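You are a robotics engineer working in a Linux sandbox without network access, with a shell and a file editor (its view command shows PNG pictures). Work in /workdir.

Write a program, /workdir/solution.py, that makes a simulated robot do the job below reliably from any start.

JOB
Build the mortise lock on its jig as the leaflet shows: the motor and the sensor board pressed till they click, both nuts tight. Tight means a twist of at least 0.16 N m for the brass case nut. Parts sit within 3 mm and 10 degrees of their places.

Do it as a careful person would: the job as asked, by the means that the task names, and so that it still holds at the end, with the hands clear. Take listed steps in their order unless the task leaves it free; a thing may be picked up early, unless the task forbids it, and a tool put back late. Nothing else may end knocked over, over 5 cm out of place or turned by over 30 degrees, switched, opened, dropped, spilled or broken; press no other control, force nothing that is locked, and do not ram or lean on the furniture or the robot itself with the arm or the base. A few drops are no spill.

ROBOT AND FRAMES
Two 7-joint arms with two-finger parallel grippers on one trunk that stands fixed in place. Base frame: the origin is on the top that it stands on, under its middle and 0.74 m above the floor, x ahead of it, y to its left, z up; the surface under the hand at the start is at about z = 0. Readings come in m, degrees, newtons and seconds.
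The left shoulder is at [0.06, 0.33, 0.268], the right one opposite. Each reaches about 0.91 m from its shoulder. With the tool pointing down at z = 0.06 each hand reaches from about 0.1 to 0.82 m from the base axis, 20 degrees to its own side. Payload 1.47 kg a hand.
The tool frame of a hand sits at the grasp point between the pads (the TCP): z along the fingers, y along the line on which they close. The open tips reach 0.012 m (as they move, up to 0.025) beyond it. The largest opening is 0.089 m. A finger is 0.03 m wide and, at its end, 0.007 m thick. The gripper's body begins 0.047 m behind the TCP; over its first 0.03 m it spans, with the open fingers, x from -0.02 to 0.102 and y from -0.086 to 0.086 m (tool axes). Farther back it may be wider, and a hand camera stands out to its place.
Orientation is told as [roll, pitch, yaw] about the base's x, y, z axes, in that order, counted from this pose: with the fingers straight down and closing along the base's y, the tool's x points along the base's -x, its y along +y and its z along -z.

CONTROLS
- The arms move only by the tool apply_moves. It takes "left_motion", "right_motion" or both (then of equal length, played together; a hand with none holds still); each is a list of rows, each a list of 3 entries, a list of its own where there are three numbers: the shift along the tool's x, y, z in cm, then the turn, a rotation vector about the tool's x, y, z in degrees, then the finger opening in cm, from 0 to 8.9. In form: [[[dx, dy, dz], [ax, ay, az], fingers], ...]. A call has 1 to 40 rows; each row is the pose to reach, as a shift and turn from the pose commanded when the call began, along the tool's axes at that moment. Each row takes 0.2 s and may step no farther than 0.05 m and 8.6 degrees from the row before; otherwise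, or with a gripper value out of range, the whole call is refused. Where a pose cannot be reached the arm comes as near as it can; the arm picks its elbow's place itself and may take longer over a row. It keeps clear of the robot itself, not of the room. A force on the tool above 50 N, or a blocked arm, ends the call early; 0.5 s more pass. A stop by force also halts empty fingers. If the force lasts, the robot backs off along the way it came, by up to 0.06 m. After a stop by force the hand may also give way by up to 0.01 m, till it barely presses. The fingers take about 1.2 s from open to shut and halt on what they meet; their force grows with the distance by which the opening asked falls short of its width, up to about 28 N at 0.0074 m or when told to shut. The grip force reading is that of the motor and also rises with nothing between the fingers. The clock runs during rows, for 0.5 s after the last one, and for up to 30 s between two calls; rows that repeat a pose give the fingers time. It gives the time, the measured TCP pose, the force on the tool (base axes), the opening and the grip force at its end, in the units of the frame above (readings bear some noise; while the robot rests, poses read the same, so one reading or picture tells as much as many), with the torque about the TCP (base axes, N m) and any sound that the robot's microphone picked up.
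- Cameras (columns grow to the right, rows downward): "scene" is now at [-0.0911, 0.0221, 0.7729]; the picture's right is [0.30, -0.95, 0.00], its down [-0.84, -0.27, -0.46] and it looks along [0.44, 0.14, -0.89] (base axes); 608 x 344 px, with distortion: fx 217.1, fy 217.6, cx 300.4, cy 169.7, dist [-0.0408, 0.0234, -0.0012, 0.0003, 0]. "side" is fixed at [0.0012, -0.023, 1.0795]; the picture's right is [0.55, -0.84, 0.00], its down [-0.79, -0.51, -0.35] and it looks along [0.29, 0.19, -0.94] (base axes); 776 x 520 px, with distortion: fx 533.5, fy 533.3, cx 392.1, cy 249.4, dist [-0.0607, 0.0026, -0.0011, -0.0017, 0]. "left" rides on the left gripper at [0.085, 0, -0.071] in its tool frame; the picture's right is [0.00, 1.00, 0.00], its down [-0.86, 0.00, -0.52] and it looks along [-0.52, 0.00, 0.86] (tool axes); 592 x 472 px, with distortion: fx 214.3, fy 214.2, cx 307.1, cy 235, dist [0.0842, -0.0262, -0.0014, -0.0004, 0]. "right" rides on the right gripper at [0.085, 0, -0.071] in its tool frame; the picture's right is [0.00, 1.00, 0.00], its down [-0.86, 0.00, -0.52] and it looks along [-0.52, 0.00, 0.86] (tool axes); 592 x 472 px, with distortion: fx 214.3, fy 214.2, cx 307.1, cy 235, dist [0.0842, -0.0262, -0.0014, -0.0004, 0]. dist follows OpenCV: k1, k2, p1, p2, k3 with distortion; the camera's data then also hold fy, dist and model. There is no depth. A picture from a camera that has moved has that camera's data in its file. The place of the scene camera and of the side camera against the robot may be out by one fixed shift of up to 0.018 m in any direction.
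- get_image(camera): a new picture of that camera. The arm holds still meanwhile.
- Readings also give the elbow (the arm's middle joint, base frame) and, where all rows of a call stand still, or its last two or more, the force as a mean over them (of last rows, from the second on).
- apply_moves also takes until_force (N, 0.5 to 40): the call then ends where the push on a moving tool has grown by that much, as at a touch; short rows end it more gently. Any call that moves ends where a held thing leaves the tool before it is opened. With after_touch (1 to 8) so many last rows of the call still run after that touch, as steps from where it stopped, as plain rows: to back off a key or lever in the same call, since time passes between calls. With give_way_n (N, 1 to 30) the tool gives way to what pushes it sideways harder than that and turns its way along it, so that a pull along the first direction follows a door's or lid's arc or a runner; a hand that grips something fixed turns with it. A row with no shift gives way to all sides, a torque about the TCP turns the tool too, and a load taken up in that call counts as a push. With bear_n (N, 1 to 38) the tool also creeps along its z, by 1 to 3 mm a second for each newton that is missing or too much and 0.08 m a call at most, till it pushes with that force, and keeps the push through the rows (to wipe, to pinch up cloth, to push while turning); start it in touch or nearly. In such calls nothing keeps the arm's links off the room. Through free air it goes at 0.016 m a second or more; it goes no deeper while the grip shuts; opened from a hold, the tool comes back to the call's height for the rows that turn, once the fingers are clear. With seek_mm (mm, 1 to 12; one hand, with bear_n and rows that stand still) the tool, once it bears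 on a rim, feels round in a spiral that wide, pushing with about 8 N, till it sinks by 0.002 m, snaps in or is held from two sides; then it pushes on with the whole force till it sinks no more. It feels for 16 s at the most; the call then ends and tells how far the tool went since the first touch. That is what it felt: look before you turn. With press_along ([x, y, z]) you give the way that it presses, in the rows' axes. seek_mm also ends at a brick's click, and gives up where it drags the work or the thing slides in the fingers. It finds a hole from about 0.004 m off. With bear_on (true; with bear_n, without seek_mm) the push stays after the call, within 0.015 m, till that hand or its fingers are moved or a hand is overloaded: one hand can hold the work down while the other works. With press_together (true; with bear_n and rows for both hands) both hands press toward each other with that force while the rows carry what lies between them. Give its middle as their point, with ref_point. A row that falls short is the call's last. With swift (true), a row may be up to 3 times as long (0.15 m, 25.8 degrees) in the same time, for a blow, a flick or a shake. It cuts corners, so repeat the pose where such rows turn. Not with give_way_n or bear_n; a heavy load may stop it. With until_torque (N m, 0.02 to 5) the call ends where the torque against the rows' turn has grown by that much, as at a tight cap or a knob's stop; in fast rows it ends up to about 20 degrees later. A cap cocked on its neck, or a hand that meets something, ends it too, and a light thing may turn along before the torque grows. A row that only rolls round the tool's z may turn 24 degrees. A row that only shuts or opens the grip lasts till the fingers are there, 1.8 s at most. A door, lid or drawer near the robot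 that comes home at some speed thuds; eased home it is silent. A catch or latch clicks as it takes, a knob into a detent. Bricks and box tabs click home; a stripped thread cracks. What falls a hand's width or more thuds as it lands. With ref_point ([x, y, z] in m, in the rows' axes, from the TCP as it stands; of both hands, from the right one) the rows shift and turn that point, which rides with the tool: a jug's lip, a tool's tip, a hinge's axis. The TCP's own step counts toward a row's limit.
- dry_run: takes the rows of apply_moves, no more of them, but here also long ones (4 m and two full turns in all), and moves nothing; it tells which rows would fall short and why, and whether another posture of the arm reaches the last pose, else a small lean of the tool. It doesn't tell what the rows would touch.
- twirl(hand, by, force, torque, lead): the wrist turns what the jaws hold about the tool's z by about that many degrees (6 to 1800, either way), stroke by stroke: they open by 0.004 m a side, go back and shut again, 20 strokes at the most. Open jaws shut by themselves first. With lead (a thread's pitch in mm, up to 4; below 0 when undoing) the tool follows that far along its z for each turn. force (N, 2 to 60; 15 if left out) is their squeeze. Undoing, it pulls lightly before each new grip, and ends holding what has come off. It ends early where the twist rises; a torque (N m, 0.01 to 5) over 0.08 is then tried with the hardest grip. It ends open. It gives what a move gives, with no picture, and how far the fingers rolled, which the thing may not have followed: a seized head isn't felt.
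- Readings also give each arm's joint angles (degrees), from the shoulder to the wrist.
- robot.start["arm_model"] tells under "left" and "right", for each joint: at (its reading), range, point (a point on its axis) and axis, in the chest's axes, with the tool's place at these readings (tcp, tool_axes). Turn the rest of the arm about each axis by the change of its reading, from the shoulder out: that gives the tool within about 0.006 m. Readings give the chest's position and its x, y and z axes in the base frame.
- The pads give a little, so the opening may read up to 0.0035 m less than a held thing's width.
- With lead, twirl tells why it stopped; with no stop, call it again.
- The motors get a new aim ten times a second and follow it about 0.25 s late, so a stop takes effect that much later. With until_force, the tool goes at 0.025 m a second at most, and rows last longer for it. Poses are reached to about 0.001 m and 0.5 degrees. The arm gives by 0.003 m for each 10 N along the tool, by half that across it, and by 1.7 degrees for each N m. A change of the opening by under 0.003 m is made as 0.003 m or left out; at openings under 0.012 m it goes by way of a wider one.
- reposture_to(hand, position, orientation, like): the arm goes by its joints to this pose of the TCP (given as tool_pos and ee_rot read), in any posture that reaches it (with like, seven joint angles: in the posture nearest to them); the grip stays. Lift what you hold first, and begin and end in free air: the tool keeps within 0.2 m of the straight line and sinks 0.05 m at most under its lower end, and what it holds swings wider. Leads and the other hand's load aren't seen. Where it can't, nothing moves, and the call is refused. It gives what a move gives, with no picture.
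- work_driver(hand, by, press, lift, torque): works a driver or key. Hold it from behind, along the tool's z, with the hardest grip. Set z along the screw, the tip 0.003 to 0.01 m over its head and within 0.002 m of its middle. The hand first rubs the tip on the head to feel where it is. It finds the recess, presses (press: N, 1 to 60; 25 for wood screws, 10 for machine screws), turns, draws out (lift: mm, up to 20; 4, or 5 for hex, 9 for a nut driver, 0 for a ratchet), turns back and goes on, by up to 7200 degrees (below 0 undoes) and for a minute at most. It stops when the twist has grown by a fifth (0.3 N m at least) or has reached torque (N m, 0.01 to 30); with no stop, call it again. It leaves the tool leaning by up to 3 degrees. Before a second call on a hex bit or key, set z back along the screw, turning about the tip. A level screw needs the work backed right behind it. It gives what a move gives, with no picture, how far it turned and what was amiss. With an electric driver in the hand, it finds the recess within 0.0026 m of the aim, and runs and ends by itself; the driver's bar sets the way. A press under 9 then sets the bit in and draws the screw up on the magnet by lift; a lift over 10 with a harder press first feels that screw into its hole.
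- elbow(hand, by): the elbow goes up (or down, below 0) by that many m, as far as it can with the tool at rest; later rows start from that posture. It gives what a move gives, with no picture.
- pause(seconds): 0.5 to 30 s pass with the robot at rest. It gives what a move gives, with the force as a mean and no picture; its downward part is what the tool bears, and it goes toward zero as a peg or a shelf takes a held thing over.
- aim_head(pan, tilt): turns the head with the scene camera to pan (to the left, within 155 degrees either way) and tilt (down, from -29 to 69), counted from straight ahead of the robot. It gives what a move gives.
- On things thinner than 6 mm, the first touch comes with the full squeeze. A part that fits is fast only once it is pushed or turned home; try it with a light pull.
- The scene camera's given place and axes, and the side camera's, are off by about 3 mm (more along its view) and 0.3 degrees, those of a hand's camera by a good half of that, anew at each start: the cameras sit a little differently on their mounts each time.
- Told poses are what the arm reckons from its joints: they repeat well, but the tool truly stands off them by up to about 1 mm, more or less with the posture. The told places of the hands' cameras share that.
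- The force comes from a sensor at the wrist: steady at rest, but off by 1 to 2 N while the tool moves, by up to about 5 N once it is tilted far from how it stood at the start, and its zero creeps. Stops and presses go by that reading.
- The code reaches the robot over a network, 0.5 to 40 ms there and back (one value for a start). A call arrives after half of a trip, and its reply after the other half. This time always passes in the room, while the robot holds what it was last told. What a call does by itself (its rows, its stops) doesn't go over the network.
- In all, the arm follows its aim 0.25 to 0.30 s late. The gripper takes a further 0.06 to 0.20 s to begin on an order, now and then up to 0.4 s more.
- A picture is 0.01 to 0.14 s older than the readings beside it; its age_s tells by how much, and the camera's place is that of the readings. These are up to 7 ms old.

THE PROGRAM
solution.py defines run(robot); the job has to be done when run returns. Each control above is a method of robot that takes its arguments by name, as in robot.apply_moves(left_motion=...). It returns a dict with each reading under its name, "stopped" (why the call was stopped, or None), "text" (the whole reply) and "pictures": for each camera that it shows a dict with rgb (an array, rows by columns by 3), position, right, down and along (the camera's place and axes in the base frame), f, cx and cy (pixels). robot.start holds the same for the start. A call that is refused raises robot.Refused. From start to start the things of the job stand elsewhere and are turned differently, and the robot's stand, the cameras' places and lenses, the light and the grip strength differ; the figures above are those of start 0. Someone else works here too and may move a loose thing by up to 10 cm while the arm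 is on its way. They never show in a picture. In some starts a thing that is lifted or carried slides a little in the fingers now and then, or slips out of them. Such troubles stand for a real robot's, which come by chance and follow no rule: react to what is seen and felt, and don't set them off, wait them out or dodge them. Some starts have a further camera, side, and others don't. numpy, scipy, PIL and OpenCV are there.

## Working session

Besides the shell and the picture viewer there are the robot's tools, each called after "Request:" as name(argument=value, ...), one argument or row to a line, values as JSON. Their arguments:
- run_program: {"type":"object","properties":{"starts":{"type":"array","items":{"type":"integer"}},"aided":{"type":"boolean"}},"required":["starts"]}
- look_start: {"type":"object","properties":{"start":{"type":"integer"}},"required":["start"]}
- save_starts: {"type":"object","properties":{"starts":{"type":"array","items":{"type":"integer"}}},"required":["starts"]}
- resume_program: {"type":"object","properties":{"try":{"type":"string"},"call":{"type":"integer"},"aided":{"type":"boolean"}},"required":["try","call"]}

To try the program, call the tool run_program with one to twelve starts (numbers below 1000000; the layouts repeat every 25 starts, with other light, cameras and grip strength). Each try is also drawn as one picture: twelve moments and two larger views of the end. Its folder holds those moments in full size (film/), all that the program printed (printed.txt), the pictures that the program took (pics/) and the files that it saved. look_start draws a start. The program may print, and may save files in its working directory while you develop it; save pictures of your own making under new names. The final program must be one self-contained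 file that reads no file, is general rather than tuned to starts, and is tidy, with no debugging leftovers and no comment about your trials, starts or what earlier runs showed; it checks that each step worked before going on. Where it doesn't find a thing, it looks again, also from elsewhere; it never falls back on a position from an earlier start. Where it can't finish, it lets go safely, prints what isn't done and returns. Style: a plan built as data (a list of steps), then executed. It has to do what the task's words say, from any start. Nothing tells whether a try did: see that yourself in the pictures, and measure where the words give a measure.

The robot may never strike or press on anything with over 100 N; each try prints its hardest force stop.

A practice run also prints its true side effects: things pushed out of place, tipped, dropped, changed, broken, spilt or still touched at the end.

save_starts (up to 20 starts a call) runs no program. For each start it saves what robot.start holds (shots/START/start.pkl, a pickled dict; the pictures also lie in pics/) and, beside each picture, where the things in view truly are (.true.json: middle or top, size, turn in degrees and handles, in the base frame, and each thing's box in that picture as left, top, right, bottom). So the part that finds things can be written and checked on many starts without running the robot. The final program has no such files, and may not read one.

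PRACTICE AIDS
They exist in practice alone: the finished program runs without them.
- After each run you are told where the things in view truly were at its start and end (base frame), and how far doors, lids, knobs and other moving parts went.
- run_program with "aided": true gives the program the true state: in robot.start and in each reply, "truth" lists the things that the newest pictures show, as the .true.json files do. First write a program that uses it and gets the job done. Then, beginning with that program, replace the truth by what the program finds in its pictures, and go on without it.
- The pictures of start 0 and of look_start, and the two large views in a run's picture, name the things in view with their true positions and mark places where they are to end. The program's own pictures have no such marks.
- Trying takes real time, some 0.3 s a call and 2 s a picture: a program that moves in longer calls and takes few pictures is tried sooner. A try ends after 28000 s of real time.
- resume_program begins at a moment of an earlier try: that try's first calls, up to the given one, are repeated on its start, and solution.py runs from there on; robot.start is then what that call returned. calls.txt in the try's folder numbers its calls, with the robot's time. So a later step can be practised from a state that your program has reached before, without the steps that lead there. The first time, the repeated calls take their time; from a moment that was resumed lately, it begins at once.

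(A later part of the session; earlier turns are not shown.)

```bash
cd /workdir && cat src/d_find.py
```

```text
# ---------------------------------------------------------------- finding things by colour and outline

# Ranges of log(red / green), log(blue / green) and log brightness, all measured against the mat.
COLOURS = {
    'mat': (-0.2, 0.2, -0.08, 0.08, -1.2, 0.4),
    'black': (0.35, 0.7, 0.1, 0.4, -3.0, -0.65),
    'grey': (0.48, 0.62, 0.24, 0.38, -0.5, 0.4),
    'steel': (0.45, 0.65, 0.15, 0.36, -0.5, 1.2),
    'white': (0.53, 0.66, 0.17, 0.32, 0.42, 1.2),
    'print': (0.45, 1.1, -0.2, 0.36, -1.5, 1.2),
    'brass': (0.6, 0.92, -1.2, -0.1, -0.8, 1.2),
    'yellow': (0.58, 0.82, -1.0, -0.3, -0.3, 1.2),
    'bronze': (0.8, 1.05, -0.35, -0.08, -1.1, 0.3),
    'orange': (0.95, 1.4, -0.65, -0.12, -0.4, 0.8),
    'card': (0.75, 1.25, -0.8, -0.15, -0.8, 0.9),
    'red': (1.15, 2.6, -0.12, 0.25, -0.9, 0.6),
    'blue': (-0.2, 0.25, 0.65, 1.2, -0.8, 0.6),
    'green': (-1.5, -0.4, -0.55, -0.15, -1.3, 0.1),
}


def colour_image(view, colour):
    """How well each pixel fits a colour, from 0 to 1."""
    if not view.colours:
        rgb = view.rgb + 4
        green = (rgb[..., 0] < 0.74 * rgb[..., 1]) & (rgb[..., 2] < 0.92 * rgb[..., 1]) & (view.free > 0)
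        mat = np.median(rgb[green], 0) if green.any() else np.array([65.0, 114.0, 86.0])
        logs = np.log(rgb / mat)
        view.colours['measures'] = np.array([logs[..., 0] - logs[..., 1], logs[..., 2] - logs[..., 1],
                                             np.log((rgb / mat * [0.48, 1, 0.67]).max(2))], np.float16)
    if colour not in view.colours:
        measures, ranges = view.colours['measures'].astype(np.float32), np.reshape(COLOURS[colour], (3, 2))
        miss = sum(((m - np.clip(m, *r)) / soft) ** 2 for m, r, soft in zip(measures, ranges, (0.12, 0.1, 0.25)))
        view.colours[colour] = (255 * np.exp(-miss)).astype(np.uint8)
    return view.colours[colour] / np.float32(255)


def same_hue(view, area):
    """How well each pixel's hue agrees with the commonest one in an area, from 0 to 1."""
    miss = 0.0
    for ratio in view.colours['measures'][:2]:
        ratio = cv2.GaussianBlur(ratio.astype(np.float32), (0, 0), 1)
        counts, bounds = np.histogram(ratio[area], np.arange(-1.5, 2, 0.005))
        miss += ((ratio - bounds[ndimage.gaussian_filter1d(1.0 * counts, 2).argmax()]) / 0.045) ** 4
    return np.exp(-miss)


def cover_up(view, mask, pieces, placement, grow=0):
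    """Clears the pixels of a mask that some pieces cover."""
    for piece in pieces:
        points = apply(inv(view.pose) @ placement, piece.points)
        if (points[:, 2] < 10).any():
            a, b = points[points[:, 2] >= 10, None], points[None, points[:, 2] < 10]
            points = np.r_[a[:, 0], (a + (b - a) * (a[..., 2:] - 10) / (a[..., 2:] - b[..., 2:])).reshape(-1, 3)]
        if len(points):
            outline = cv2.convexHull(np.round(view.project(points)).astype(np.int32))
            cv2.fillConvexPoly(mask, outline, 0)
            if grow:
                cv2.polylines(mask, [outline], True, 0, 2 * grow)


class Chart:
    """What some pictures show on a level plane, cell by cell."""
    CELL = 2.0

    def __init__(self, views, z):
        eyes = np.array([v.pose[:3, 3] for v in views])
        reach = np.maximum(1.5 * eyes[:, 2:], 200)
        self.z, self.corner = z, (eyes[:, :2] - reach).min(0)
        self.size = np.ceil(((eyes[:, :2] + reach).max(0) - self.corner) / self.CELL).astype(int) + 1
        self.weight, self.sheets, self.layers = np.zeros(self.size, np.float32), [], {}
        for view, eye, r in zip(views, eyes, reach):
            window = tuple(slice(a, b) for a, b in zip(self.cells(eye[:2] - r), self.cells(eye[:2] + r)))
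            xy = self.corner + self.CELL * np.moveaxis(np.mgrid[window], 0, -1)
            points = np.dstack([xy, np.full(xy.shape[:2], z)])
            uv = view.pixels(points).astype(np.float32)
            distance = norm(points - eye, axis=2)
            weight = view.look_up(view.free, uv) * ((eye[2] - z) / distance) ** 4 * (250 / distance) ** 2
            self.weight[window] += weight
            self.sheets.append((view, window, uv, weight.astype(np.float32)))

    def cells(self, xy):
        return np.clip(np.round((xy - self.corner) / self.CELL).astype(int), 0, self.size - 1)

    def table(self):
        """The cells within the outline of the mat."""
        mat = ndimage.binary_opening(self.layer('mat', True) > 0.6, iterations=3)
        inside = np.zeros(self.size, np.uint8)
        if mat.any():
            cv2.fillConvexPoly(inside, cv2.convexHull(np.argwhere(mat)[:, ::-1].astype(np.int32)), 1)
        return inside > 0

    def spots(self):
        """Points all over the mat, each with the radius of bare mat around it."""
        mat = ndimage.binary_closing(self.layer('mat', True) > 0.5, iterations=2)
        radius, table = self.CELL * ndimage.distance_transform_edt(mat)[::10, ::10], self.table[::10, ::10]
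        return level(self.corner + 10 * self.CELL * np.argwhere(table), radius[table])

    def taken(self, things):
        """The cells that known things fill."""
        cells = np.zeros(self.size, np.uint8)
        for thing in things:
            for piece in thing.shape.solids:
                points = apply(thing.pose, piece.points)
                if points[:, 2].max() > self.z - 4:
                    outline = np.round((points[:, :2] - self.corner) / self.CELL).astype(np.int32)
                    cv2.fillConvexPoly(cells, cv2.convexHull(outline[:, ::-1].copy()), 1)
        return cells > 0

    def layer(self, colour, any_view=False):
        """A colour's fit in each cell: the mean of the pictures, or the best of them."""
        if (colour, any_view) not in self.layers:
            layer = np.zeros(self.size, np.float32)
            for view, window, uv, weight in self.sheets:
                seen = view.look_up(colour_image(view, colour), uv)
                if any_view:
                    layer[window] = np.maximum(layer[window], seen * (weight > 0))
                else:
                    layer[window] += seen * weight / (self.weight[window] + 1e-9)
            self.layers[colour, any_view] = layer
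        return self.layers[colour, any_view]


@functools.cache
def stencil(shape):
    """Sample points on a shape's top, by colour, and on a ring around it."""
    size = (shape.high - shape.low)[:2]
    step, band = max(1.0, np.sqrt(size.prod()) / 30), 1.5 + size.max() / 80
    axes = [np.arange(a - 3 * band, b + 3 * band, step) for a, b in zip(shape.low[:2], shape.high[:2])]
    grid = level(np.stack(np.meshgrid(*axes), -1).reshape(-1, 2), 0.0)
    outside, colours = np.full(len(grid), np.inf), np.full(len(grid), '', object)
    for piece in sorted((p for p in shape.pieces if p.colour or p.flat), key=lambda p: p.points[:, 2].max()):
        if np.ptp(piece.points[:, :2], axis=0).min() > 0:
            sides = ConvexHull(piece.points[:, :2]).equations
            gap = (grid[:, :2] @ sides[:, :2].T + sides[:, 2]).max(1)
            outside = np.minimum(outside, gap)
            colours[gap < 0] = np.where(gap[gap < 0] < -0.6 * band, piece.colour, '')
            grid[gap < 0, 2] = piece.points[:, 2].max() - max(np.ptp(piece.points[:, 2]) - 20, 0) / 2
    groups = {c: grid[colours == c] for c in sorted(set(colours) - {'', 'green'})}
    shuffle = np.random.default_rng(0).permutation
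    ring = grid[(outside > band) & (outside < 3 * band)]
    return {c: shuffle(g)[:120 // len(groups)] for c, g in groups.items()}, shuffle(ring)[:160]


def colour_match(views, shape, placement):
    """How well a shape's top shows its colours at this pose, from 0 to 1."""
    shares = []
    for colour, points in stencil(shape)[0].items():
        fit, count = 0.0, 0
        for view in views:
            uv = view.pixels(apply(placement, points))[None]
            seen = view.look_up(view.free, uv) > 0
            fit += view.look_up(colour_image(view, colour), uv)[seen].sum()
            count += seen.sum()
        shares.append((fit + 0.5) / (count + 2))
    return float(np.exp(np.mean(np.log(shares))))


def tint(views, shape, placement):
    """How well the faces that look up show their colours, however the shape lies, from 0 to 1."""
    points, normals, colours = shape.facets
    up, shares = normals @ placement[2, :3] > 0.5, []
    for colour in set(colours[up]) - {'green'}:
        uvs = [view.pixels(apply(placement, points[up & (colours == colour)]))[None] for view in views]
        shares.append(np.mean([v.look_up(colour_image(v, colour), uv) for v, uv in zip(views, uvs)]) + 0.02)
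    return float(np.exp(np.mean(np.log(shares)))) if shares else 0.3


def clearest(views, shape, placement, count):
    """The pictures that show a thing best."""
    points = apply(placement, shape.points)

    def worth(view):
        ray = points.mean(0) - view.pose[:3, 3]
        return view.look_up(view.free, view.pixels(points)[None]).mean() * ray[2] ** 2 / norm(ray) ** 4

    return sorted((v for v in views if worth(v) > 0), key=worth, reverse=True)[:count]


@dataclass(eq=False)
class Thing:
    """Something on the table, and how to search for it."""
    name: str
    period: float = 360.0       # the turn after which it looks the same; 0 if it is round
    levels: tuple = (10,)       # heights over its foot at which it shows its colours
    foot: float = 0.0           # the height at which it rests
    ground: tuple = ('mat',)    # the colours around it; none for any but its own
    stand: str = ''             # what it stands on or in at first
    tall: bool = False          # furniture: it hides things, and faces the robot
    roll: float = 360.0         # the turn about its y axis after which it looks the same
    pose: np.ndarray = None
    last: np.ndarray = None     # where it was before it was lost

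    def lose(self):
        if self.pose is not None:
            self.pose, self.last = None, apply(self.pose, self.shape.middle)

    @property
    def shape(self):
        return SHAPES[self.name]

    @property
    def large(self):
        return (self.shape.high - self.shape.low).max() > 150

    def twins(self):
        """The turns that leave it looking the same."""
        return np.array([pose(yaw=yaw) @ about(self.shape.middle, [0, 0, 0, 0, roll, 0])
                         for yaw in np.arange(0, 360, self.period or 7.5) for roll in np.arange(0, 360, self.roll)])

    def righted(self, placement):
        """The most upright of the poses that look the same."""
        poses = placement @ self.twins
        return poses[(poses[:, 2, 2] - 0.1 * np.abs(poses[:, 2, 0])).argmax()]

    def rest_tilts(self):
        return np.array([tilt_of(self.righted(rest)) for rest in self.shape.rests])

    def lay(self, placement):
        """Takes a pose as its own; one that is about upright is taken as just that."""
        self.pose = self.righted(placement)
        if tilt_of(self.pose) < 7:
            x, y, z = apply(self.pose, self.shape.middle) - apply(pose(yaw=yaw_of(self.pose)), self.shape.middle)
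            self.foot = z if z > 2.5 else 0.0
            self.pose = pose(x, y, self.foot, yaw_of(self.pose))

    def alike(self, one, other, distance, angle):
        """Tells whether two of its poses look the same, to within a distance and an angle."""
        turns = np.einsum('ij,nij->n', one[:3, :3], (other @ self.twins)[:, :3, :3])
        return (norm(apply(one, self.shape.middle) - apply(other, self.shape.middle)) < distance
                and turns.max() > 1 + 2 * np.cos(np.radians(angle)))

    @property
    def stands(self):
        return self.pose is not None and tilt_of(self.pose) < 0.01 and abs(self.pose[2, 3] - self.foot) < 3

    def clearance(self, points):
        return self.shape.clearance(apply(inv(self.pose), points), inv(self.pose)[:3, 2])


class Search:
    """Looks for things in one set of pictures."""

    def __init__(self, views):
        self.views, self.charts = views, {}

    def find(self, thing, others, hints=()):
        """The best fit of a thing that keeps clear of the others; hints are poses worth trying."""
        self.charts = {z: self.charts.get(z) or Chart(self.views, z) for z in np.add(thing.levels, thing.foot)}
        charts, shape, best = list(self.charts.values()), thing.shape, Fit()
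        prior, reach = ([10, 10, 0, 0, 0, 4], 12) if thing.large else ([4, 4, 0, 0, 0, 8 if thing.period else 0], 6)
        candidates = self._candidates(charts, thing, charts[0].taken(others))
        top = max((score for score, _ in candidates), default=0.0)
        for score, guess in [(max(top, 0.5), upright(hint)) for hint in hints] + candidates:
            guess[2, 3] = thing.foot
            views = clearest(self.views, shape, guess, 6 if thing.large else 3)
            if not views:
                continue
            fit = fit_pose(shape, views, guess, prior, reach)
            fit = fit_pose(shape, views, fit.pose, prior, reach / 2 + 1)
            middle = apply(fit.pose, [[*shape.middle[:2], shape.high[2] / 2]])
            colour = colour_match(views, shape, fit.pose) if not thing.tall else 1.0
            trace('candidate', thing.name, score, fit.match, colour, untwist(fit.pose))
            fit.worth = score * colour * fit.match ** 2
            if fit.worth > best.worth and min(other.clearance(middle)[0] for other in others) > 0:
                best = fit
        return best if best.worth > (0.01 if thing.large else 0.035) else Fit()

    @staticmethod
    def _candidates(charts, thing, taken):
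        """The places and turns at which a thing's stencil best fits the charts."""
        (groups, ring), chart = stencil(thing.shape), charts[0]
        unknown = taken | (chart.weight == 0)
        inside = {c: np.min([np.where(k.weight > 0, k.layer(c), chart.layer(c)) * (1 - 0.8 * k.layer('mat', True))
                             for k in charts], 0) for c in groups}
        key = min(groups, key=lambda c: inside[c].sum())
        around = np.max([chart.layer(g, True) for g in thing.ground], 0) if thing.ground else 1 - inside[key]
        anchor = groups[key][norm(groups[key] - groups[key].mean(0), axis=1).argmin(), :2]
        radius = norm(thing.shape.points[:, :2] - anchor, axis=1).max()
        stride, margin = int(1 + radius / 45), int((radius + 40) / chart.CELL)
        free = chart.table & ~taken
        likely = ndimage.maximum_filter((inside[key] > 0.25) & free, int(radius / 2) if thing.large else 1) & free
        seeds = np.argwhere(likely[::stride, ::stride]) * stride
        if not len(seeds):
            return []

        def evidence(fit, doubt, blind):
            fit = np.pad(np.where(unknown, blind, fit), margin, constant_values=blind)
            return np.log(doubt + (1 - doubt) * fit).astype(np.float32).ravel()

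        tests = [(points, evidence(inside[c], 0.08, 0.3) / len(groups)) for c, points in groups.items()]
        tests.append((ring, evidence(around, 0.15, 0.6)))
        pitch = np.array([chart.size[1] + 2 * margin, 1])
        start, xy, period = (seeds + margin) @ pitch, chart.corner + chart.CELL * seeds, max(thing.period, 1)
        yaws = np.arange(-120, -59, 3) if thing.tall else np.arange(0, period, 15 if radius < 20 else 10 if radius < 60 else 5)
        scores, found = np.ones((len(yaws), len(seeds))), []
        for row, yaw in zip(scores, yaws):
            for points, layer in tests:
                steps = np.round((points[:, :2] - anchor) @ pose(yaw=yaw)[:2, :2].T / chart.CELL).astype(int)
                row *= np.exp(layer[start[:, None] + steps @ pitch].mean(1))
        while len(found) < 6 and scores.max() > max([0.1] + [0.55 * score for score, _ in found]):
            i, j = np.unravel_index(scores.argmax(), scores.shape)
            found.append((scores[i, j], pose(*xy[j], 0, yaws[i]) @ pose(*-anchor)))
            alike = np.abs(wrap(yaws - yaws[i], period)) < 40
            scores[np.ix_(alike, norm(xy - xy[j], axis=1) < max(10, radius / 2))] = 0
        return found


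class Traces:
    """What some pictures show of a part that may lie anywhere and any way up."""

    def __init__(self, views, part, others):
        self.views, self.part, self.others, self.random = views, part, others, np.random.default_rng(0)
        points, normals, colours = part.shape.facets
        chosen = self.random.permutation(np.flatnonzero(colours != 'green'))[:150]
        self.samples, self.normals = points[chosen], normals[chosen]
        self.odds = [self._odds(view, set(colours[chosen])) for view in views]

    def _odds(self, view, colours):
        """Log odds, pixel by pixel, that a picture shows the part and not what is known to be there."""
        clear = {}
        for thing in self.others:
            for piece in thing.shape.pieces:
                if piece.colour and not thing.tall:
                    cover_up(view, clear.setdefault(piece.colour, view.free.copy()), [piece], thing.pose, 1)
        usual = {colour: colour_image(view, colour) * (1 - mask) for colour, mask in clear.items()}
        if 'grey' in usual:
            usual['grey'] *= same_hue(view, usual['grey'] * view.free > 0.5)
        usual = np.max([colour_image(view, 'mat'), *usual.values()], 0)
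        own = np.max([colour_image(view, colour) for colour in colours], 0)
        return cv2.blur(np.log((0.3 + 0.7 * own) / (0.15 + 0.85 * usual)) * view.free, (3, 3))

    def odds_at(self, points, normals=None):
        """The mean odds, over the pictures, of a table of points; with normals, each counts by the area it shows."""
        total, weights = np.zeros(points.shape[:-1]), 0.5
        for view, odds in zip(self.views, self.odds):
            uv, rays = view.pixels(points), view.pose[:3, 3] - points
            distance = norm(rays, axis=-1)
            shown = 1 if normals is None else 4 * np.maximum((rays * normals).sum(-1), 0) / distance
            weight = view.look_up(view.free, uv) * (250 / distance) ** 2
            total, weights = total + weight * shown * view.look_up(odds, uv), weights + weight
        return total / weights

    def clearance(self, points):
        return np.min([thing.clearance(points) for thing in self.others if not thing.tall], 0)

    def places(self, spots, count):
        """The likeliest places around some spots on the table."""
        x, y = (np.arange(a - 30, b + 30, 4.0) for a, b in zip(spots.min(0), spots.max(0)))
        grid = np.stack(np.meshgrid(x, y, np.arange(4.0, 56, 6), indexing='ij'), -1)
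        inside = KDTree(spots).query(grid[:, :, 0, :2])[0] < 30
        odds = self.odds_at(grid.reshape(len(x), -1, 3)).reshape(grid.shape[:3]) * inside[..., None]
        size = np.sort(self.part.shape.high - self.part.shape.low)[1]
        gaps = self.clearance(grid[odds > 0])
        odds[odds > 0] *= (gaps > -3) & (np.minimum(gaps, grid[odds > 0, 2]) < 12 + size / 2)
        odds, places = ndimage.gaussian_filter(odds, (size / 16, size / 16, 0.5)), []
        while len(places) < count and odds.max() > 0.15:
            places.append(grid[np.unravel_index(odds.argmax(), odds.shape)])
            odds[norm(grid[:, :, 0, :2] - places[-1][:2], axis=2) < 12 + size] = 0
        return places

    def score(self, poses):
        """How well each of many poses covers the part's traces, and keeps above the table."""
        turns = poses[:, :3, :3].transpose(0, 2, 1)
        points = self.samples @ turns + poses[:, None, :3, 3]
        return self.odds_at(points, self.normals @ turns).mean(1) + 0.2 * np.minimum(points[..., 2].min(1) + 1, 0)

    def _stir(self, poses, sizes):
        """Poses shifted and turned at random."""
        moved, middles = poses.copy(), poses[:, :3, :3] @ self.part.shape.middle
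        steps = self.random.normal(0, sizes, (len(poses), 6))
        spins = Rotation.from_rotvec(steps[:, 3:], degrees=True)
        moved[:, :3, :3] = spins.as_matrix() @ poses[:, :3, :3]
        moved[:, :3, 3] += middles - spins.apply(middles) + steps[:, :3]
        return moved

    def _guesses(self, place, rests, freedom):
        """Unlike poses that cover the traces around a place, starting from rests on the table."""
        freedom = np.array(freedom)
        poses = self._stir(rests[self.random.integers(len(rests), size=200)], freedom * [0, 0, 0, 25, 25, 0])
        poses = self._stir(poses, [0, 0, 0, 0, 0, 1000])
        spots = self.samples[self.random.integers(len(self.samples), size=len(poses))]
        poses[:, :3, 3] += (place - np.einsum('nij,nj->ni', poses[:, :3, :3], spots) - poses[:, :3, 3]) * freedom[:3]
        scores = self.score(poses)
        for size in np.geomspace(6, 0.6, 45):
            moved = self._stir(poses, size * freedom * [1, 1, 1, 2.5, 2.5, 2.5])
            gains = self.score(moved) - scores
            poses[gains > 0], scores = moved[gains > 0], scores + np.maximum(gains, 0)
            best = np.argsort(-scores)[:int(len(poses) * 0.98)]
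            poses, scores = poses[best], scores[best]
        guesses = []
        for T in poses:
            if len(guesses) < 6 and not any(self.part.alike(T, G, 6, 25) for G in guesses):
                guesses.append(T)
        return guesses

    def _support(self, placement):
        """How likely the part is to stay in a pose: it must touch something, and alone it lies low and steady."""
        shape, points = self.part.shape, apply(placement, self.part.shape.facets[0])
        gaps, low = self.clearance(points), points[:, 2].min()
        steady = (shape.rests[:, 2, :3] @ placement[2, :3]).max() > np.cos(np.radians(10))
        alone = np.exp(-(low / 4) ** 2) * (1 if steady else 0.5)
        propped = 0.9 * np.exp(-(max(gaps.min(), 0) / 4) ** 2 - (min(low, 0) / 4) ** 2)
        lowest = (shape.rests[:, 2] @ [*shape.centre, 1]).min() / (apply(placement, shape.centre)[2] - low)
        return max(alone, propped) * (gaps > -2.5).mean() ** 3 * lowest ** 0.15

    def _settle(self, guess, freedom=(1,) * 6):
        """The fit of the part's edges near a guess, with its worth."""
        shape, fit = self.part.shape, Fit(pose=guess)
        for reach in (6, 4):
            fit = fit_pose(shape, self.views, fit.pose, np.maximum(freedom, 0.2) * reach / [2, 2, 2, 0.6, 0.6, 0.6], reach)
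        scale = np.mean([v.focal[0] / norm(apply(fit.pose, shape.middle) - v.pose[:3, 3]) for v in self.views])
        shown = fit.length / (scale * len(self.views) * 2 * (shape.high - shape.low).sum())
        score, colour = self.score(fit.pose[None])[0], tint(self.views, shape, fit.pose)
        fit.worth = (max(fit.match - 0.15, 0) * self._support(fit.pose)
                     * np.sqrt(shown * np.sqrt(colour) * np.clip(0.5 + 0.4 * score, 0, None)))
        trace('guess', self.part, fit, score, colour, shown, self._support(fit.pose))
        return fit

    def locate(self, spots, hints=()):
        """The best fit of the part around some spots; hints are poses worth trying."""
        rests, fits = self.part.shape.rests, [self._settle(hint) for hint in hints]
        for place in self.places(spots, 3):
            for some, freedom in ((rests[:1], (1, 1, 0, 0, 0, 1)), (rests[1:], (1, 1, 0, 0, 0, 1)),
                                  (rests[:1], (1, 1, 1, 0, 0, 1)), (rests[:1], (1,) * 6), (rests, (1,) * 6)):
                fits += [self._settle(guess, freedom) for guess in self._guesses(place, some, freedom)]
        for fit in sorted(fits, key=lambda fit: -fit.worth)[:3]:
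            flips = [fit.pose @ about(self.part.shape.middle, turn) for turn in 180 * np.eye(6)[3:]]
            fits += map(self._settle, [*flips, *self._stir(np.array([fit.pose] * 5), [1.5, 1.5, 1.5, 9, 9, 9])])
        return max(fits, key=lambda fit: fit.worth, default=Fit())
```

```bash
cd /workdir && cat src/e_arm.py src/f_plan.py
```

```text
# ---------------------------------------------------------------- the hands and their moves

DOWN = np.diag([-1.0, 1.0, -1.0, 1.0])
SHUT, WIDEST = 2.5, 88.0
COLUMNS = {'right': np.array([60.0, -330.0]), 'left': np.array([60.0, 330.0])}


def hand_pose(x, y, z, yaw, lean=(0.0, 0.0)):
    """A tool pose with the fingers down; at yaw 0 they close along y and the camera is toward -x."""
    return twist([x, y, z, *lean, 0.0]) @ pose(yaw=yaw) @ DOWN


def split(tool):
    """The position, yaw and lean that make up a tool pose."""
    up = -tool[:3, 2]
    axis = np.array([-up[1], up[0]])
    lean = axis / max(norm(axis), 1e-9) * np.degrees(np.arctan2(norm(axis), up[2]))
    return tool[:3, 3].copy(), yaw_of(twist([0, 0, 0, *-lean, 0]) @ tool @ DOWN), lean


def raised(tool, rise):
    """The tool drawn back along its fingers until it stands that much higher."""
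    return tool @ pose(z=rise / tool[2, 2])


def aloft(tool, height):
    """The tool drawn back a little and then lifted, until it stands at least that high."""
    back = raised(tool, np.clip(height - tool[2, 3], 0, -80 * tool[2, 2]))
    return pose(z=max(height - back[2, 3], 0)) @ back


def tip_reach(opening):
    """How far the fingertips reach beyond the TCP."""
    return np.sqrt(55.0 ** 2 - (opening / 2 - 9) ** 2) - 30


def skin(x0, x1, y0, y1, z0, z1, steps, margin):
    """Points on the faces of a box, each with the margin that it needs."""
    axes = [np.linspace(a, b, int(np.ceil((b - a) / s)) + 1) for a, b, s in zip((x0, y0, z0), (x1, y1, z1), steps)]
    grid = np.stack(np.meshgrid(*axes, indexing='ij'), -1)
    outer = np.ones(grid.shape[:3], bool)
    outer[1:-1, 1:-1, 1:-1] = False
    return level(grid[outer], margin)


@functools.cache
def skin_of(shape):
    """Points on the faces of the box around a shape."""
    return skin(*np.c_[shape.low, shape.high].ravel(), (6, 6, 30), 0)[:, :3]


# Boxes in the tool's axes; a finger's are counted from the inner edge of its tip.
FINGER = (((-15.2, 15.2, 0, 7, -40, 0), (2.6, 3.5, 10), 0), ((-8, 8, 7, 14.1, -40, -7), (2.7, 2.4, 11), 0),
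          ((-12, 12, 0, 24, -55, -35), (6, 6, 20), 1), ((-12, 12, 10, 42, -75, -47), (6, 6, 14), 2))
PALM = (((-21, 21, -52, 52, -77, -47), (7, 7, 30), 3), ((-38, 38, -52, 52, -150, -77), (19, 18, 37), 3),
        ((66, 104, -22, 22, -110, -52), (7, 7, 29), 3), ((-48, 48, -48, 48, -300, -150), (24, 24, 50), 5))
FINGER_SKIN, PALM_SKIN = (np.concatenate([skin(*b, s, m) for b, s, m in boxes]) for boxes in (FINGER, PALM))
FINGER_PIECES = [block(*b) for b, _, _ in FINGER]
# Points on the hand, and how far the robot keeps each from the columns' axes.
GUARDS = np.array([[0, 30, -30, 121], [0, -30, -30, 121], [0, 30, -60, 128], [0, -30, -60, 128],
                   [0, 0, -250, 177], [85, 0, -90, 98]], float)


def finger_poses(opening):
    return [pose(yaw=side) @ pose(0, opening / 2, tip_reach(opening)) for side in (0, 180)]


def hand_skin(opening):
    fingers = [level(apply(T, FINGER_SKIN[:, :3]), FINGER_SKIN[:, 3]) for T in finger_poses(opening)]
    return np.concatenate(fingers + [PALM_SKIN])


class Setback(Exception):
    """Something didn't go as planned; the step can be tried anew."""


class NoWay(Setback):
    """A hand can't get to a pose, and hasn't set out for it."""


class Arm:
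    """One arm with its gripper and camera."""

    def __init__(self, robot, side):
        self.robot, self.side, self.base = robot, side, COLUMNS[side]
        self.mount = np.eye(4)          # the camera's measured pose against its told one
        self.calibrated = False
        self.held = self.hold = None    # the part in the fingers and its pose in the tool's frame
        self.width = 0.0                # the part's width between the pads
        self.heard = ''
        self.read(robot.start)
        self.aim, self.gap = self.tool, WIDEST

    def read(self, reply):
        turn = np.eye(4)
        turn[:3, :3] = Rotation.from_euler('xyz', reply[f'{self.side}_ee_rot'], degrees=True).as_matrix()
        self.tool = pose(*1000 * np.array(reply[f'{self.side}_tool_pos'])) @ turn @ DOWN
        self.opening = 1000 * reply[f'{self.side}_opening']
        self.force = np.array(reply[f'{self.side}_ft_force'])
        self.roll = reply[f'{self.side}_joint angles'][6] * np.sign(self.base[1])
        self.reply = reply
        self.heard += reply.get('heard') or ''
        return reply

    def polar(self, point):
        """A point's distance and bearing from the arm's column."""
        offset = point[:2] - self.base
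        return norm(offset), np.degrees(np.arctan2(offset[1], offset[0]))

    def wrist(self, tool):
        """A pose's yaw against its bearing; the wrist can't turn through 0."""
        return (split(tool)[1] - self.polar(tool[:3, 3])[1]) % 360

    def strain(self, tool):
        """A cost for how hard a pose is to reach."""
        distance, wrist = self.polar(tool[:3, 3])[0], self.wrist(tool)
        end, guards = min(wrist, 360 - wrist), apply(tool, GUARDS[:, :3])[:, :2]
        spare = (cdist(list(COLUMNS.values()), guards) - GUARDS[:, 3]).min()
        if distance > 800 or end < 8 or spare < -6:
            return np.inf
        return (distance / 400 + max(45 - end, 0) / 15 + max(260 - distance, 0) * max(100 - end, 0) / 2000
                + max(12 - spare, 0) / 5 + max(self.polar(apply(tool, [0, 0, -400]))[0] - 700, 0) / 25)

    @property
    def span(self):
        return self.width if self.held else self.gap

    def at(self, distance, bearing):
        return self.base + distance * np.array([np.cos(np.radians(bearing)), np.sin(np.radians(bearing))])

    def route(self, start, goal, step=40.0, turn=8.0):
        """Poses from start to goal: round the column if the way is long, and within the wrist's range."""
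        (p, yaw0, lean0), (q, yaw1, lean1) = split(start), split(goal)
        (r0, a0), (r1, a1) = self.polar(p), self.polar(q)
        about = 180 + (self.roll if start is self.aim else 0)
        yaw0, yaw1 = a0 + about + wrap(yaw0 - a0 - about), a1 + (yaw1 - a1) % 360
        curved = norm(q - p) > 120
        length = norm([r1 - r0, max(r0, r1) * np.radians(a1 - a0), q[2] - p[2]]) if curved else norm(q - p)
        count = int(np.ceil(max(length / step, np.hypot(yaw1 - yaw0, norm(lean1 - lean0)) / turn, 1)))
        poses = []
        for t in np.arange(1, count + 1) / count:
            point = p + (q - p) * t
            if curved:
                point[:2] = self.at(r0 + (r1 - r0) * t, a0 + (a1 - a0) * t)
            poses.append(hand_pose(*point, yaw0 + (yaw1 - yaw0) * t, lean0 + (lean1 - lean0) * t))
        return poses

    def course(self, stops, step=40.0, turn=8.0):
        return [T for a, b in zip([self.aim] + stops, stops) for T in self.route(a, b, step, turn)]

    def rows(self, poses):
        moves = [untwist(inv(self.aim) @ T) for T in poses]
        for before, move in zip(moves, moves[1:]):
            if norm(move[3:] - before[3:]) > 180:
                move[3:] *= 1 - 360 / norm(move[3:])
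        return {f'{self.side}_motion': [[(m[:3] / 10).tolist(), m[3:].tolist(), self.gap / 10] for m in moves]}

    def reaches(self, stops):
        poses = self.course(stops, 100, 30)
        answer = self.robot.dry_run(**self.rows(poses[::-1][::len(poses) // 41 + 1][::-1]))['text']
        trace('dry', self.side, answer)
        return 'short' not in answer

    def play(self, poses, **guard):
        """Runs through the poses and tells whether a guard ended the move."""
        for first in range(0, len(poses), 40):
            batch = poses[first:first + 40]
            stopped = self.read(self.robot.apply_moves(**self.rows(batch), **guard))['stopped']
            miss = untwist(inv(batch[-1]) @ self.tool)
            off = norm(miss[:3]) > 5 or norm(miss[3:]) > 3
            if guard and stopped:
                self.aim = min(self.course(batch, 0.25), key=lambda T: norm((T - self.tool)[:3, 3]))
            else:
                self.aim = self.tool if stopped or off else batch[-1] @ twist(0.3 * miss)
            trace('play', self, len(batch), guard, stopped, miss)
            if self.held and not max(self.width - 4, SHUT) < self.opening < self.width + 4:
                raise Setback(f'the {self.held.name} slipped in the fingers')
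            if guard and stopped:
                return True
            if stopped or (off and not guard):
                raise Setback(f'the {self.side} arm did not get through: {stopped}')
        return False

    def go(self, *stops, step=40.0):
        poses = self.course(list(stops), step)
        self.play(poses + poses[-1:])

    def feel(self, *stops, step=1.5, force=4.0):
        """Creeps along the stops and tells whether something was touched on the way."""
        return self.play(self.course(list(stops), step), until_force=force)

    def push(self, depth):
        """Aims deeper into what the hand touches, so that the arm's spring presses on it, and eases any side load."""
        goal = pose(*self.force[:2] / 8, -depth) @ self.aim
        poses = self.course([goal], 1.5)
        stopped = self.read(self.robot.apply_moves(**self.rows(poses + poses[-1:])))['stopped']
        self.aim = self.tool if stopped else goal
        trace('play', self, len(poses), 'push', stopped, untwist(inv(goal) @ self.tool))

    def set_gap(self, gap):
        gap = min(gap, WIDEST)
        if gap != self.gap:
            self.gap = gap
            self.read(self.robot.apply_moves(**self.rows([self.aim])))

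    def twirl(self, by, **how):
        """Turns what is between the fingers, which end open; tells why that stopped, if it did."""
        stopped = self.read(self.robot.twirl(hand=self.side, by=by, **how))['stopped']
        self.aim, self.gap = self.tool, self.opening
        return stopped

    def lift_elbow(self):
        self.read(self.robot.elbow(hand=self.side, by=0.3))

    def picture(self):
        view = View(self.robot.get_image(camera=self.side)['pictures'][self.side])
        view.arm, view.tool, view.pose = self, self.tool, view.told @ self.mount
        view.free[int(view.centre[1] + 0.73 * view.focal[1]):] = 0
        for finger in finger_poses(self.width if self.held else self.opening):
            cover_up(view, view.free, FINGER_PIECES, self.tool @ finger, 1 if self.calibrated else 5)
        trace('picture', view)
        return view


# ---------------------------------------------------------------- the plan

@dataclass
class Grip:
    """A family of ways to hold a part, in the part's frame; the first of each list is the best."""
    width: float
    tips: tuple                 # heights of the fingertips
    shifts: tuple = (0,)        # places along the fingers' width
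    turns: tuple = (90,)        # 90 closes along the part's x, 0 along its y
    centre: tuple = (0, 0)
    squares: bool = True        # whether the pads turn the part square to themselves

    def tools(self):
        """Each tool pose with a cost for its rank."""
        ranked = itertools.product(enumerate(self.tips), enumerate(self.shifts), enumerate(self.turns), (0, 180))
        for (i, tips), (j, shift), (k, turn), flip in ranked:
            place = pose(*self.centre, 0, turn) @ pose(shift, 0, tips + tip_reach(self.width), flip)
            yield 0.5 * i + 0.15 * j + 0.15 * k, place @ DOWN


def pinch(points, shift, tips):
    """Where pads of a given place and depth meet some points: cost, middle and width; None if they can't hold."""
    depth = np.minimum(tips - points[:, 2], 15.2 - np.abs(points[:, 0] - shift))
    if depth.max() < 2:
        return None
    sides = points[depth > -1, 1].min(), points[depth > -1, 1].max()
    spots, width = [(depth >= 2) & (np.abs(points[:, 1] - side) < 0.5) for side in sides], sides[1] - sides[0]
    if not (spots[0].any() and spots[1].any() and 6 < width < WIDEST - 12):
        return None
    if cdist(*(points[spot][:, ::2] for spot in spots)).min() > 1.5 + 0.1 * width:
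        return None
    bite = min(depth[spot].max() for spot in spots)
    lever = norm(np.mean([points[spot, ::2].mean(0) for spot in spots], 0))
    return 0.3 * max(6 - bite, 0) + lever / 15 + width / 40, np.mean(sides), width


def pinches(part):
    """Grips of any turn and lean on a part as it lies: cost, tool pose in the part's frame, and width."""
    shape, found = part.shape, []
    axes = [(pose(yaw=turn), 0.5 * bool(part.period and turn % 90)) for turn in range(0, 180, 15)]
    for (axis, skew), lean in itertools.product(axes + [(twist([0, 0, 0, 90, 0, 0]), 0)], range(0, 360, 15)):
        frame = pose(*shape.centre) @ axis @ twist([0, 0, 0, 0, lean, 0])
        ahead, aside, down, height = (part.pose @ frame)[2] * [1, 1, -1, 1]
        if down < 0.45 or abs(aside) > 0.55:
            continue
        points = apply(inv(frame), shape.facets[0])
        awkward = skew + np.degrees(np.arccos(min(down, 1))) / 25 + 3 * abs(aside)
        for shift in range(-40, 41, 5):
            top = points[np.abs(points[:, 0] - shift) < 13, 2].min(initial=99)
            table = (height + shift * ahead - 15.2 * abs(ahead) - 0.4) / down
            for tips in {min(top + bite, table) for bite in (3.4, 6.5, 13)}:
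                if hold := pinch(points, shift, tips):
                    cost, middle, width = hold
                    tool = frame @ pose(shift, middle, tips - tip_reach(width))
                    found += [(cost + awkward, tool @ pose(yaw=flip), width) for flip in (0, 180)]
    return found


def best_rest(part, tool, width):
    """The most upright rest that a hand with this grip can bring a part to: cost, rest, and pose for letting go."""
    shape, tips = part.shape, np.arange(-48, 49, 12)
    poses = shape.rests[:, None] @ np.array([tool @ twist([0, 0, 0, 0, tip, 0]) @ inv(tool) for tip in tips])
    poses[..., :3, 3] = -poses[..., :3, :3] @ shape.centre
    poses[..., 2, 3] = -(poses[..., 2, :3] @ shape.points.T).min(2)
    # A part that is let go tipped settles on its rest, as long as its centre sinks all the way there.
    heights, settles = poses[..., 2, :3] @ shape.centre + poses[..., 2, 3], np.tile(tips == 0, (len(poses), 1))
    for side in (1, -1):
        rising = np.logical_and.accumulate(np.diff(heights[:, 4::side]) > 0.05, axis=1)
        settles[:, 4 + side::side][:, :3] = rising[:, 1:]
    tools, hand = (poses @ tool)[..., 2, :], hand_skin(width + 5)
    leans = np.degrees(np.arccos(np.clip(-tools[..., 2], -1, 1)))
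    fit, drops = settles & (leans < 66), np.full(leans.shape, np.inf)
    drops[fit] = np.maximum((2 * hand[:, 3] - tools[fit, :3] @ hand[:, :3].T).max(1) - tools[fit, 3], 0)
    costs = np.where(drops < 4, part.rest_tilts[:, None] / 10 + leans / 25 + drops / 2 + np.abs(tips) / 15, np.inf)
    best = np.unravel_index(costs.argmin(), costs.shape)
    return costs[best], shape.rests[best[0]], pose(z=min(drops[best], 4)) @ poses[best]


@dataclass
class Step:
    """One part and its seat in the jig's frame."""
    part: str
    seat: tuple
    grip: Grip
    drop: float = 0.0           # how far over its seat it is let go, where the fingers can't follow
    shy: float = None           # down to this height it keeps a little off the faceplate
    finish: str = 'place'       # place, press or screw
    proud: float = 1.5          # how far over its seat it may come to rest before that


ROUND = (0, 3, -3, 6, -6)
HUB = Grip(13.8, (11,), ROUND, squares=False)
SLEEVE = Grip(12.9, (10, 13), ROUND, squares=False)
NUT = Grip(23.6, (12.5,), squares=False)
NUT_TORQUE = 0.24               # N m; half as much again as the job asks for

PLAN = [
    Step('spring', (-70, -28.3, 0), Grip(10.8, (2.2,), (4, 6)), drop=3.6),
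    Step('latch bolt', (-70, 17.2, 0), Grip(24, (6,), (14, 12)), shy=15),
    Step('dead bolt', (4, 4.05, 0), Grip(33.8, (6,), (27.5, 25)), shy=19.2),
    Step('follower', (*RING, 0), Grip(24.4, (7, 12.5), (3, 0, 6), (0, 15, -15), squares=False)),
    Step('brass tumbler', (4, -5, 4), Grip(21.6, (-1.2,), (-14.5, -12)), drop=1.6),
    Step('blue tumbler', (4, -5, 8), Grip(21.6, (-1.2,), (-14.5,)), drop=1.6),
    Step('copper tumbler', (4, -5, 12), Grip(25.9, (-1.2,), (-14,), centre=(-2.15, 0)), drop=1.6),
    Step('sensor board', (46, 40.5, 0), Grip(25.2, (7.8,), (-7.9,), centre=(0.3, 0)), shy=14, finish='press', proud=3),
    Step('motor', (79, -7.8, 0), Grip(20, (6.5,), (-12, -14, -10)), finish='press', proud=3),
    Step('black gear', (*SMALL_PIN, 0), HUB),
    Step('white gear', (*LARGE_PIN, 0), HUB),
    Step('sleeve', (*POSTS[0], 0), SLEEVE),
    Step('sleeve', (*POSTS[1], 0), SLEEVE),
    Step('cover', (0, 0, 4.3), Grip(25.5, (20.3,), (0, 3, -3), centre=(4, -1)), shy=18),
    Step('nut', (*POSTS[0], 22.8), NUT, finish='screw', proud=8.5),
    Step('nut', (*POSTS[1], 22.8), NUT, finish='screw', proud=8.5),
    Step('bar', (*RING, 0), Grip(8, (48,))),
]


def inventory():
    """All that is searched for."""
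    on_tray = ('white', 'mat')
    return ([Thing('jig', levels=(-5,), foot=FLOOR), Thing('tray', 180, (6,)), Thing('cover'),
             Thing('large carton', 180, (4, 102), ground=(), tall=True),
             Thing('small carton', 180, (4, 81), ground=(), tall=True),
             Thing('leaflet', 360, (4,), tall=True)]
            + [Thing(f'{metal} tumbler', 360, (2,), 16, on_tray, 'pedestal') for metal in ('brass', 'blue', 'copper')]
            + [Thing('bar', 90, (42,), 8, on_tray, 'socket', roll=180), Thing('spring', 180, (6,), roll=7.5),
               Thing('latch bolt', 360, (6,)), Thing('dead bolt', 360, (6,)), Thing('follower', 360, (14,)),
               Thing('sensor board'), Thing('motor'), Thing('black gear', 0), Thing('white gear', 0),
               Thing('sleeve', 0, roll=180), Thing('sleeve', 0, roll=180), Thing('nut', 0), Thing('nut', 0)])


# Where each hand looks over the table from: distance and bearing from its column, and yaw against the bearing.
STATIONS = {
    'right': ((330, 65, 180), (440, 55, 270), (440, 27, 270), (440, 2, 270), (400, 0, 180), (240, 10, 180),
              (250, 48, 180)),
    'left': ((250, 70, 180), (430, 55, 180), (440, 33, 90), (490, 14, 30), (410, -38, 90), (440, -15, 180),
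             (440, 11, 180), (240, 35, 180), (230, -5, 180), (240, -45, 180)),
}
LOOKOUT = 220.0
PARKED = {'left': hand_pose(200, 620, 300, -115), 'right': hand_pose(330, -400, 250, 165)}
```

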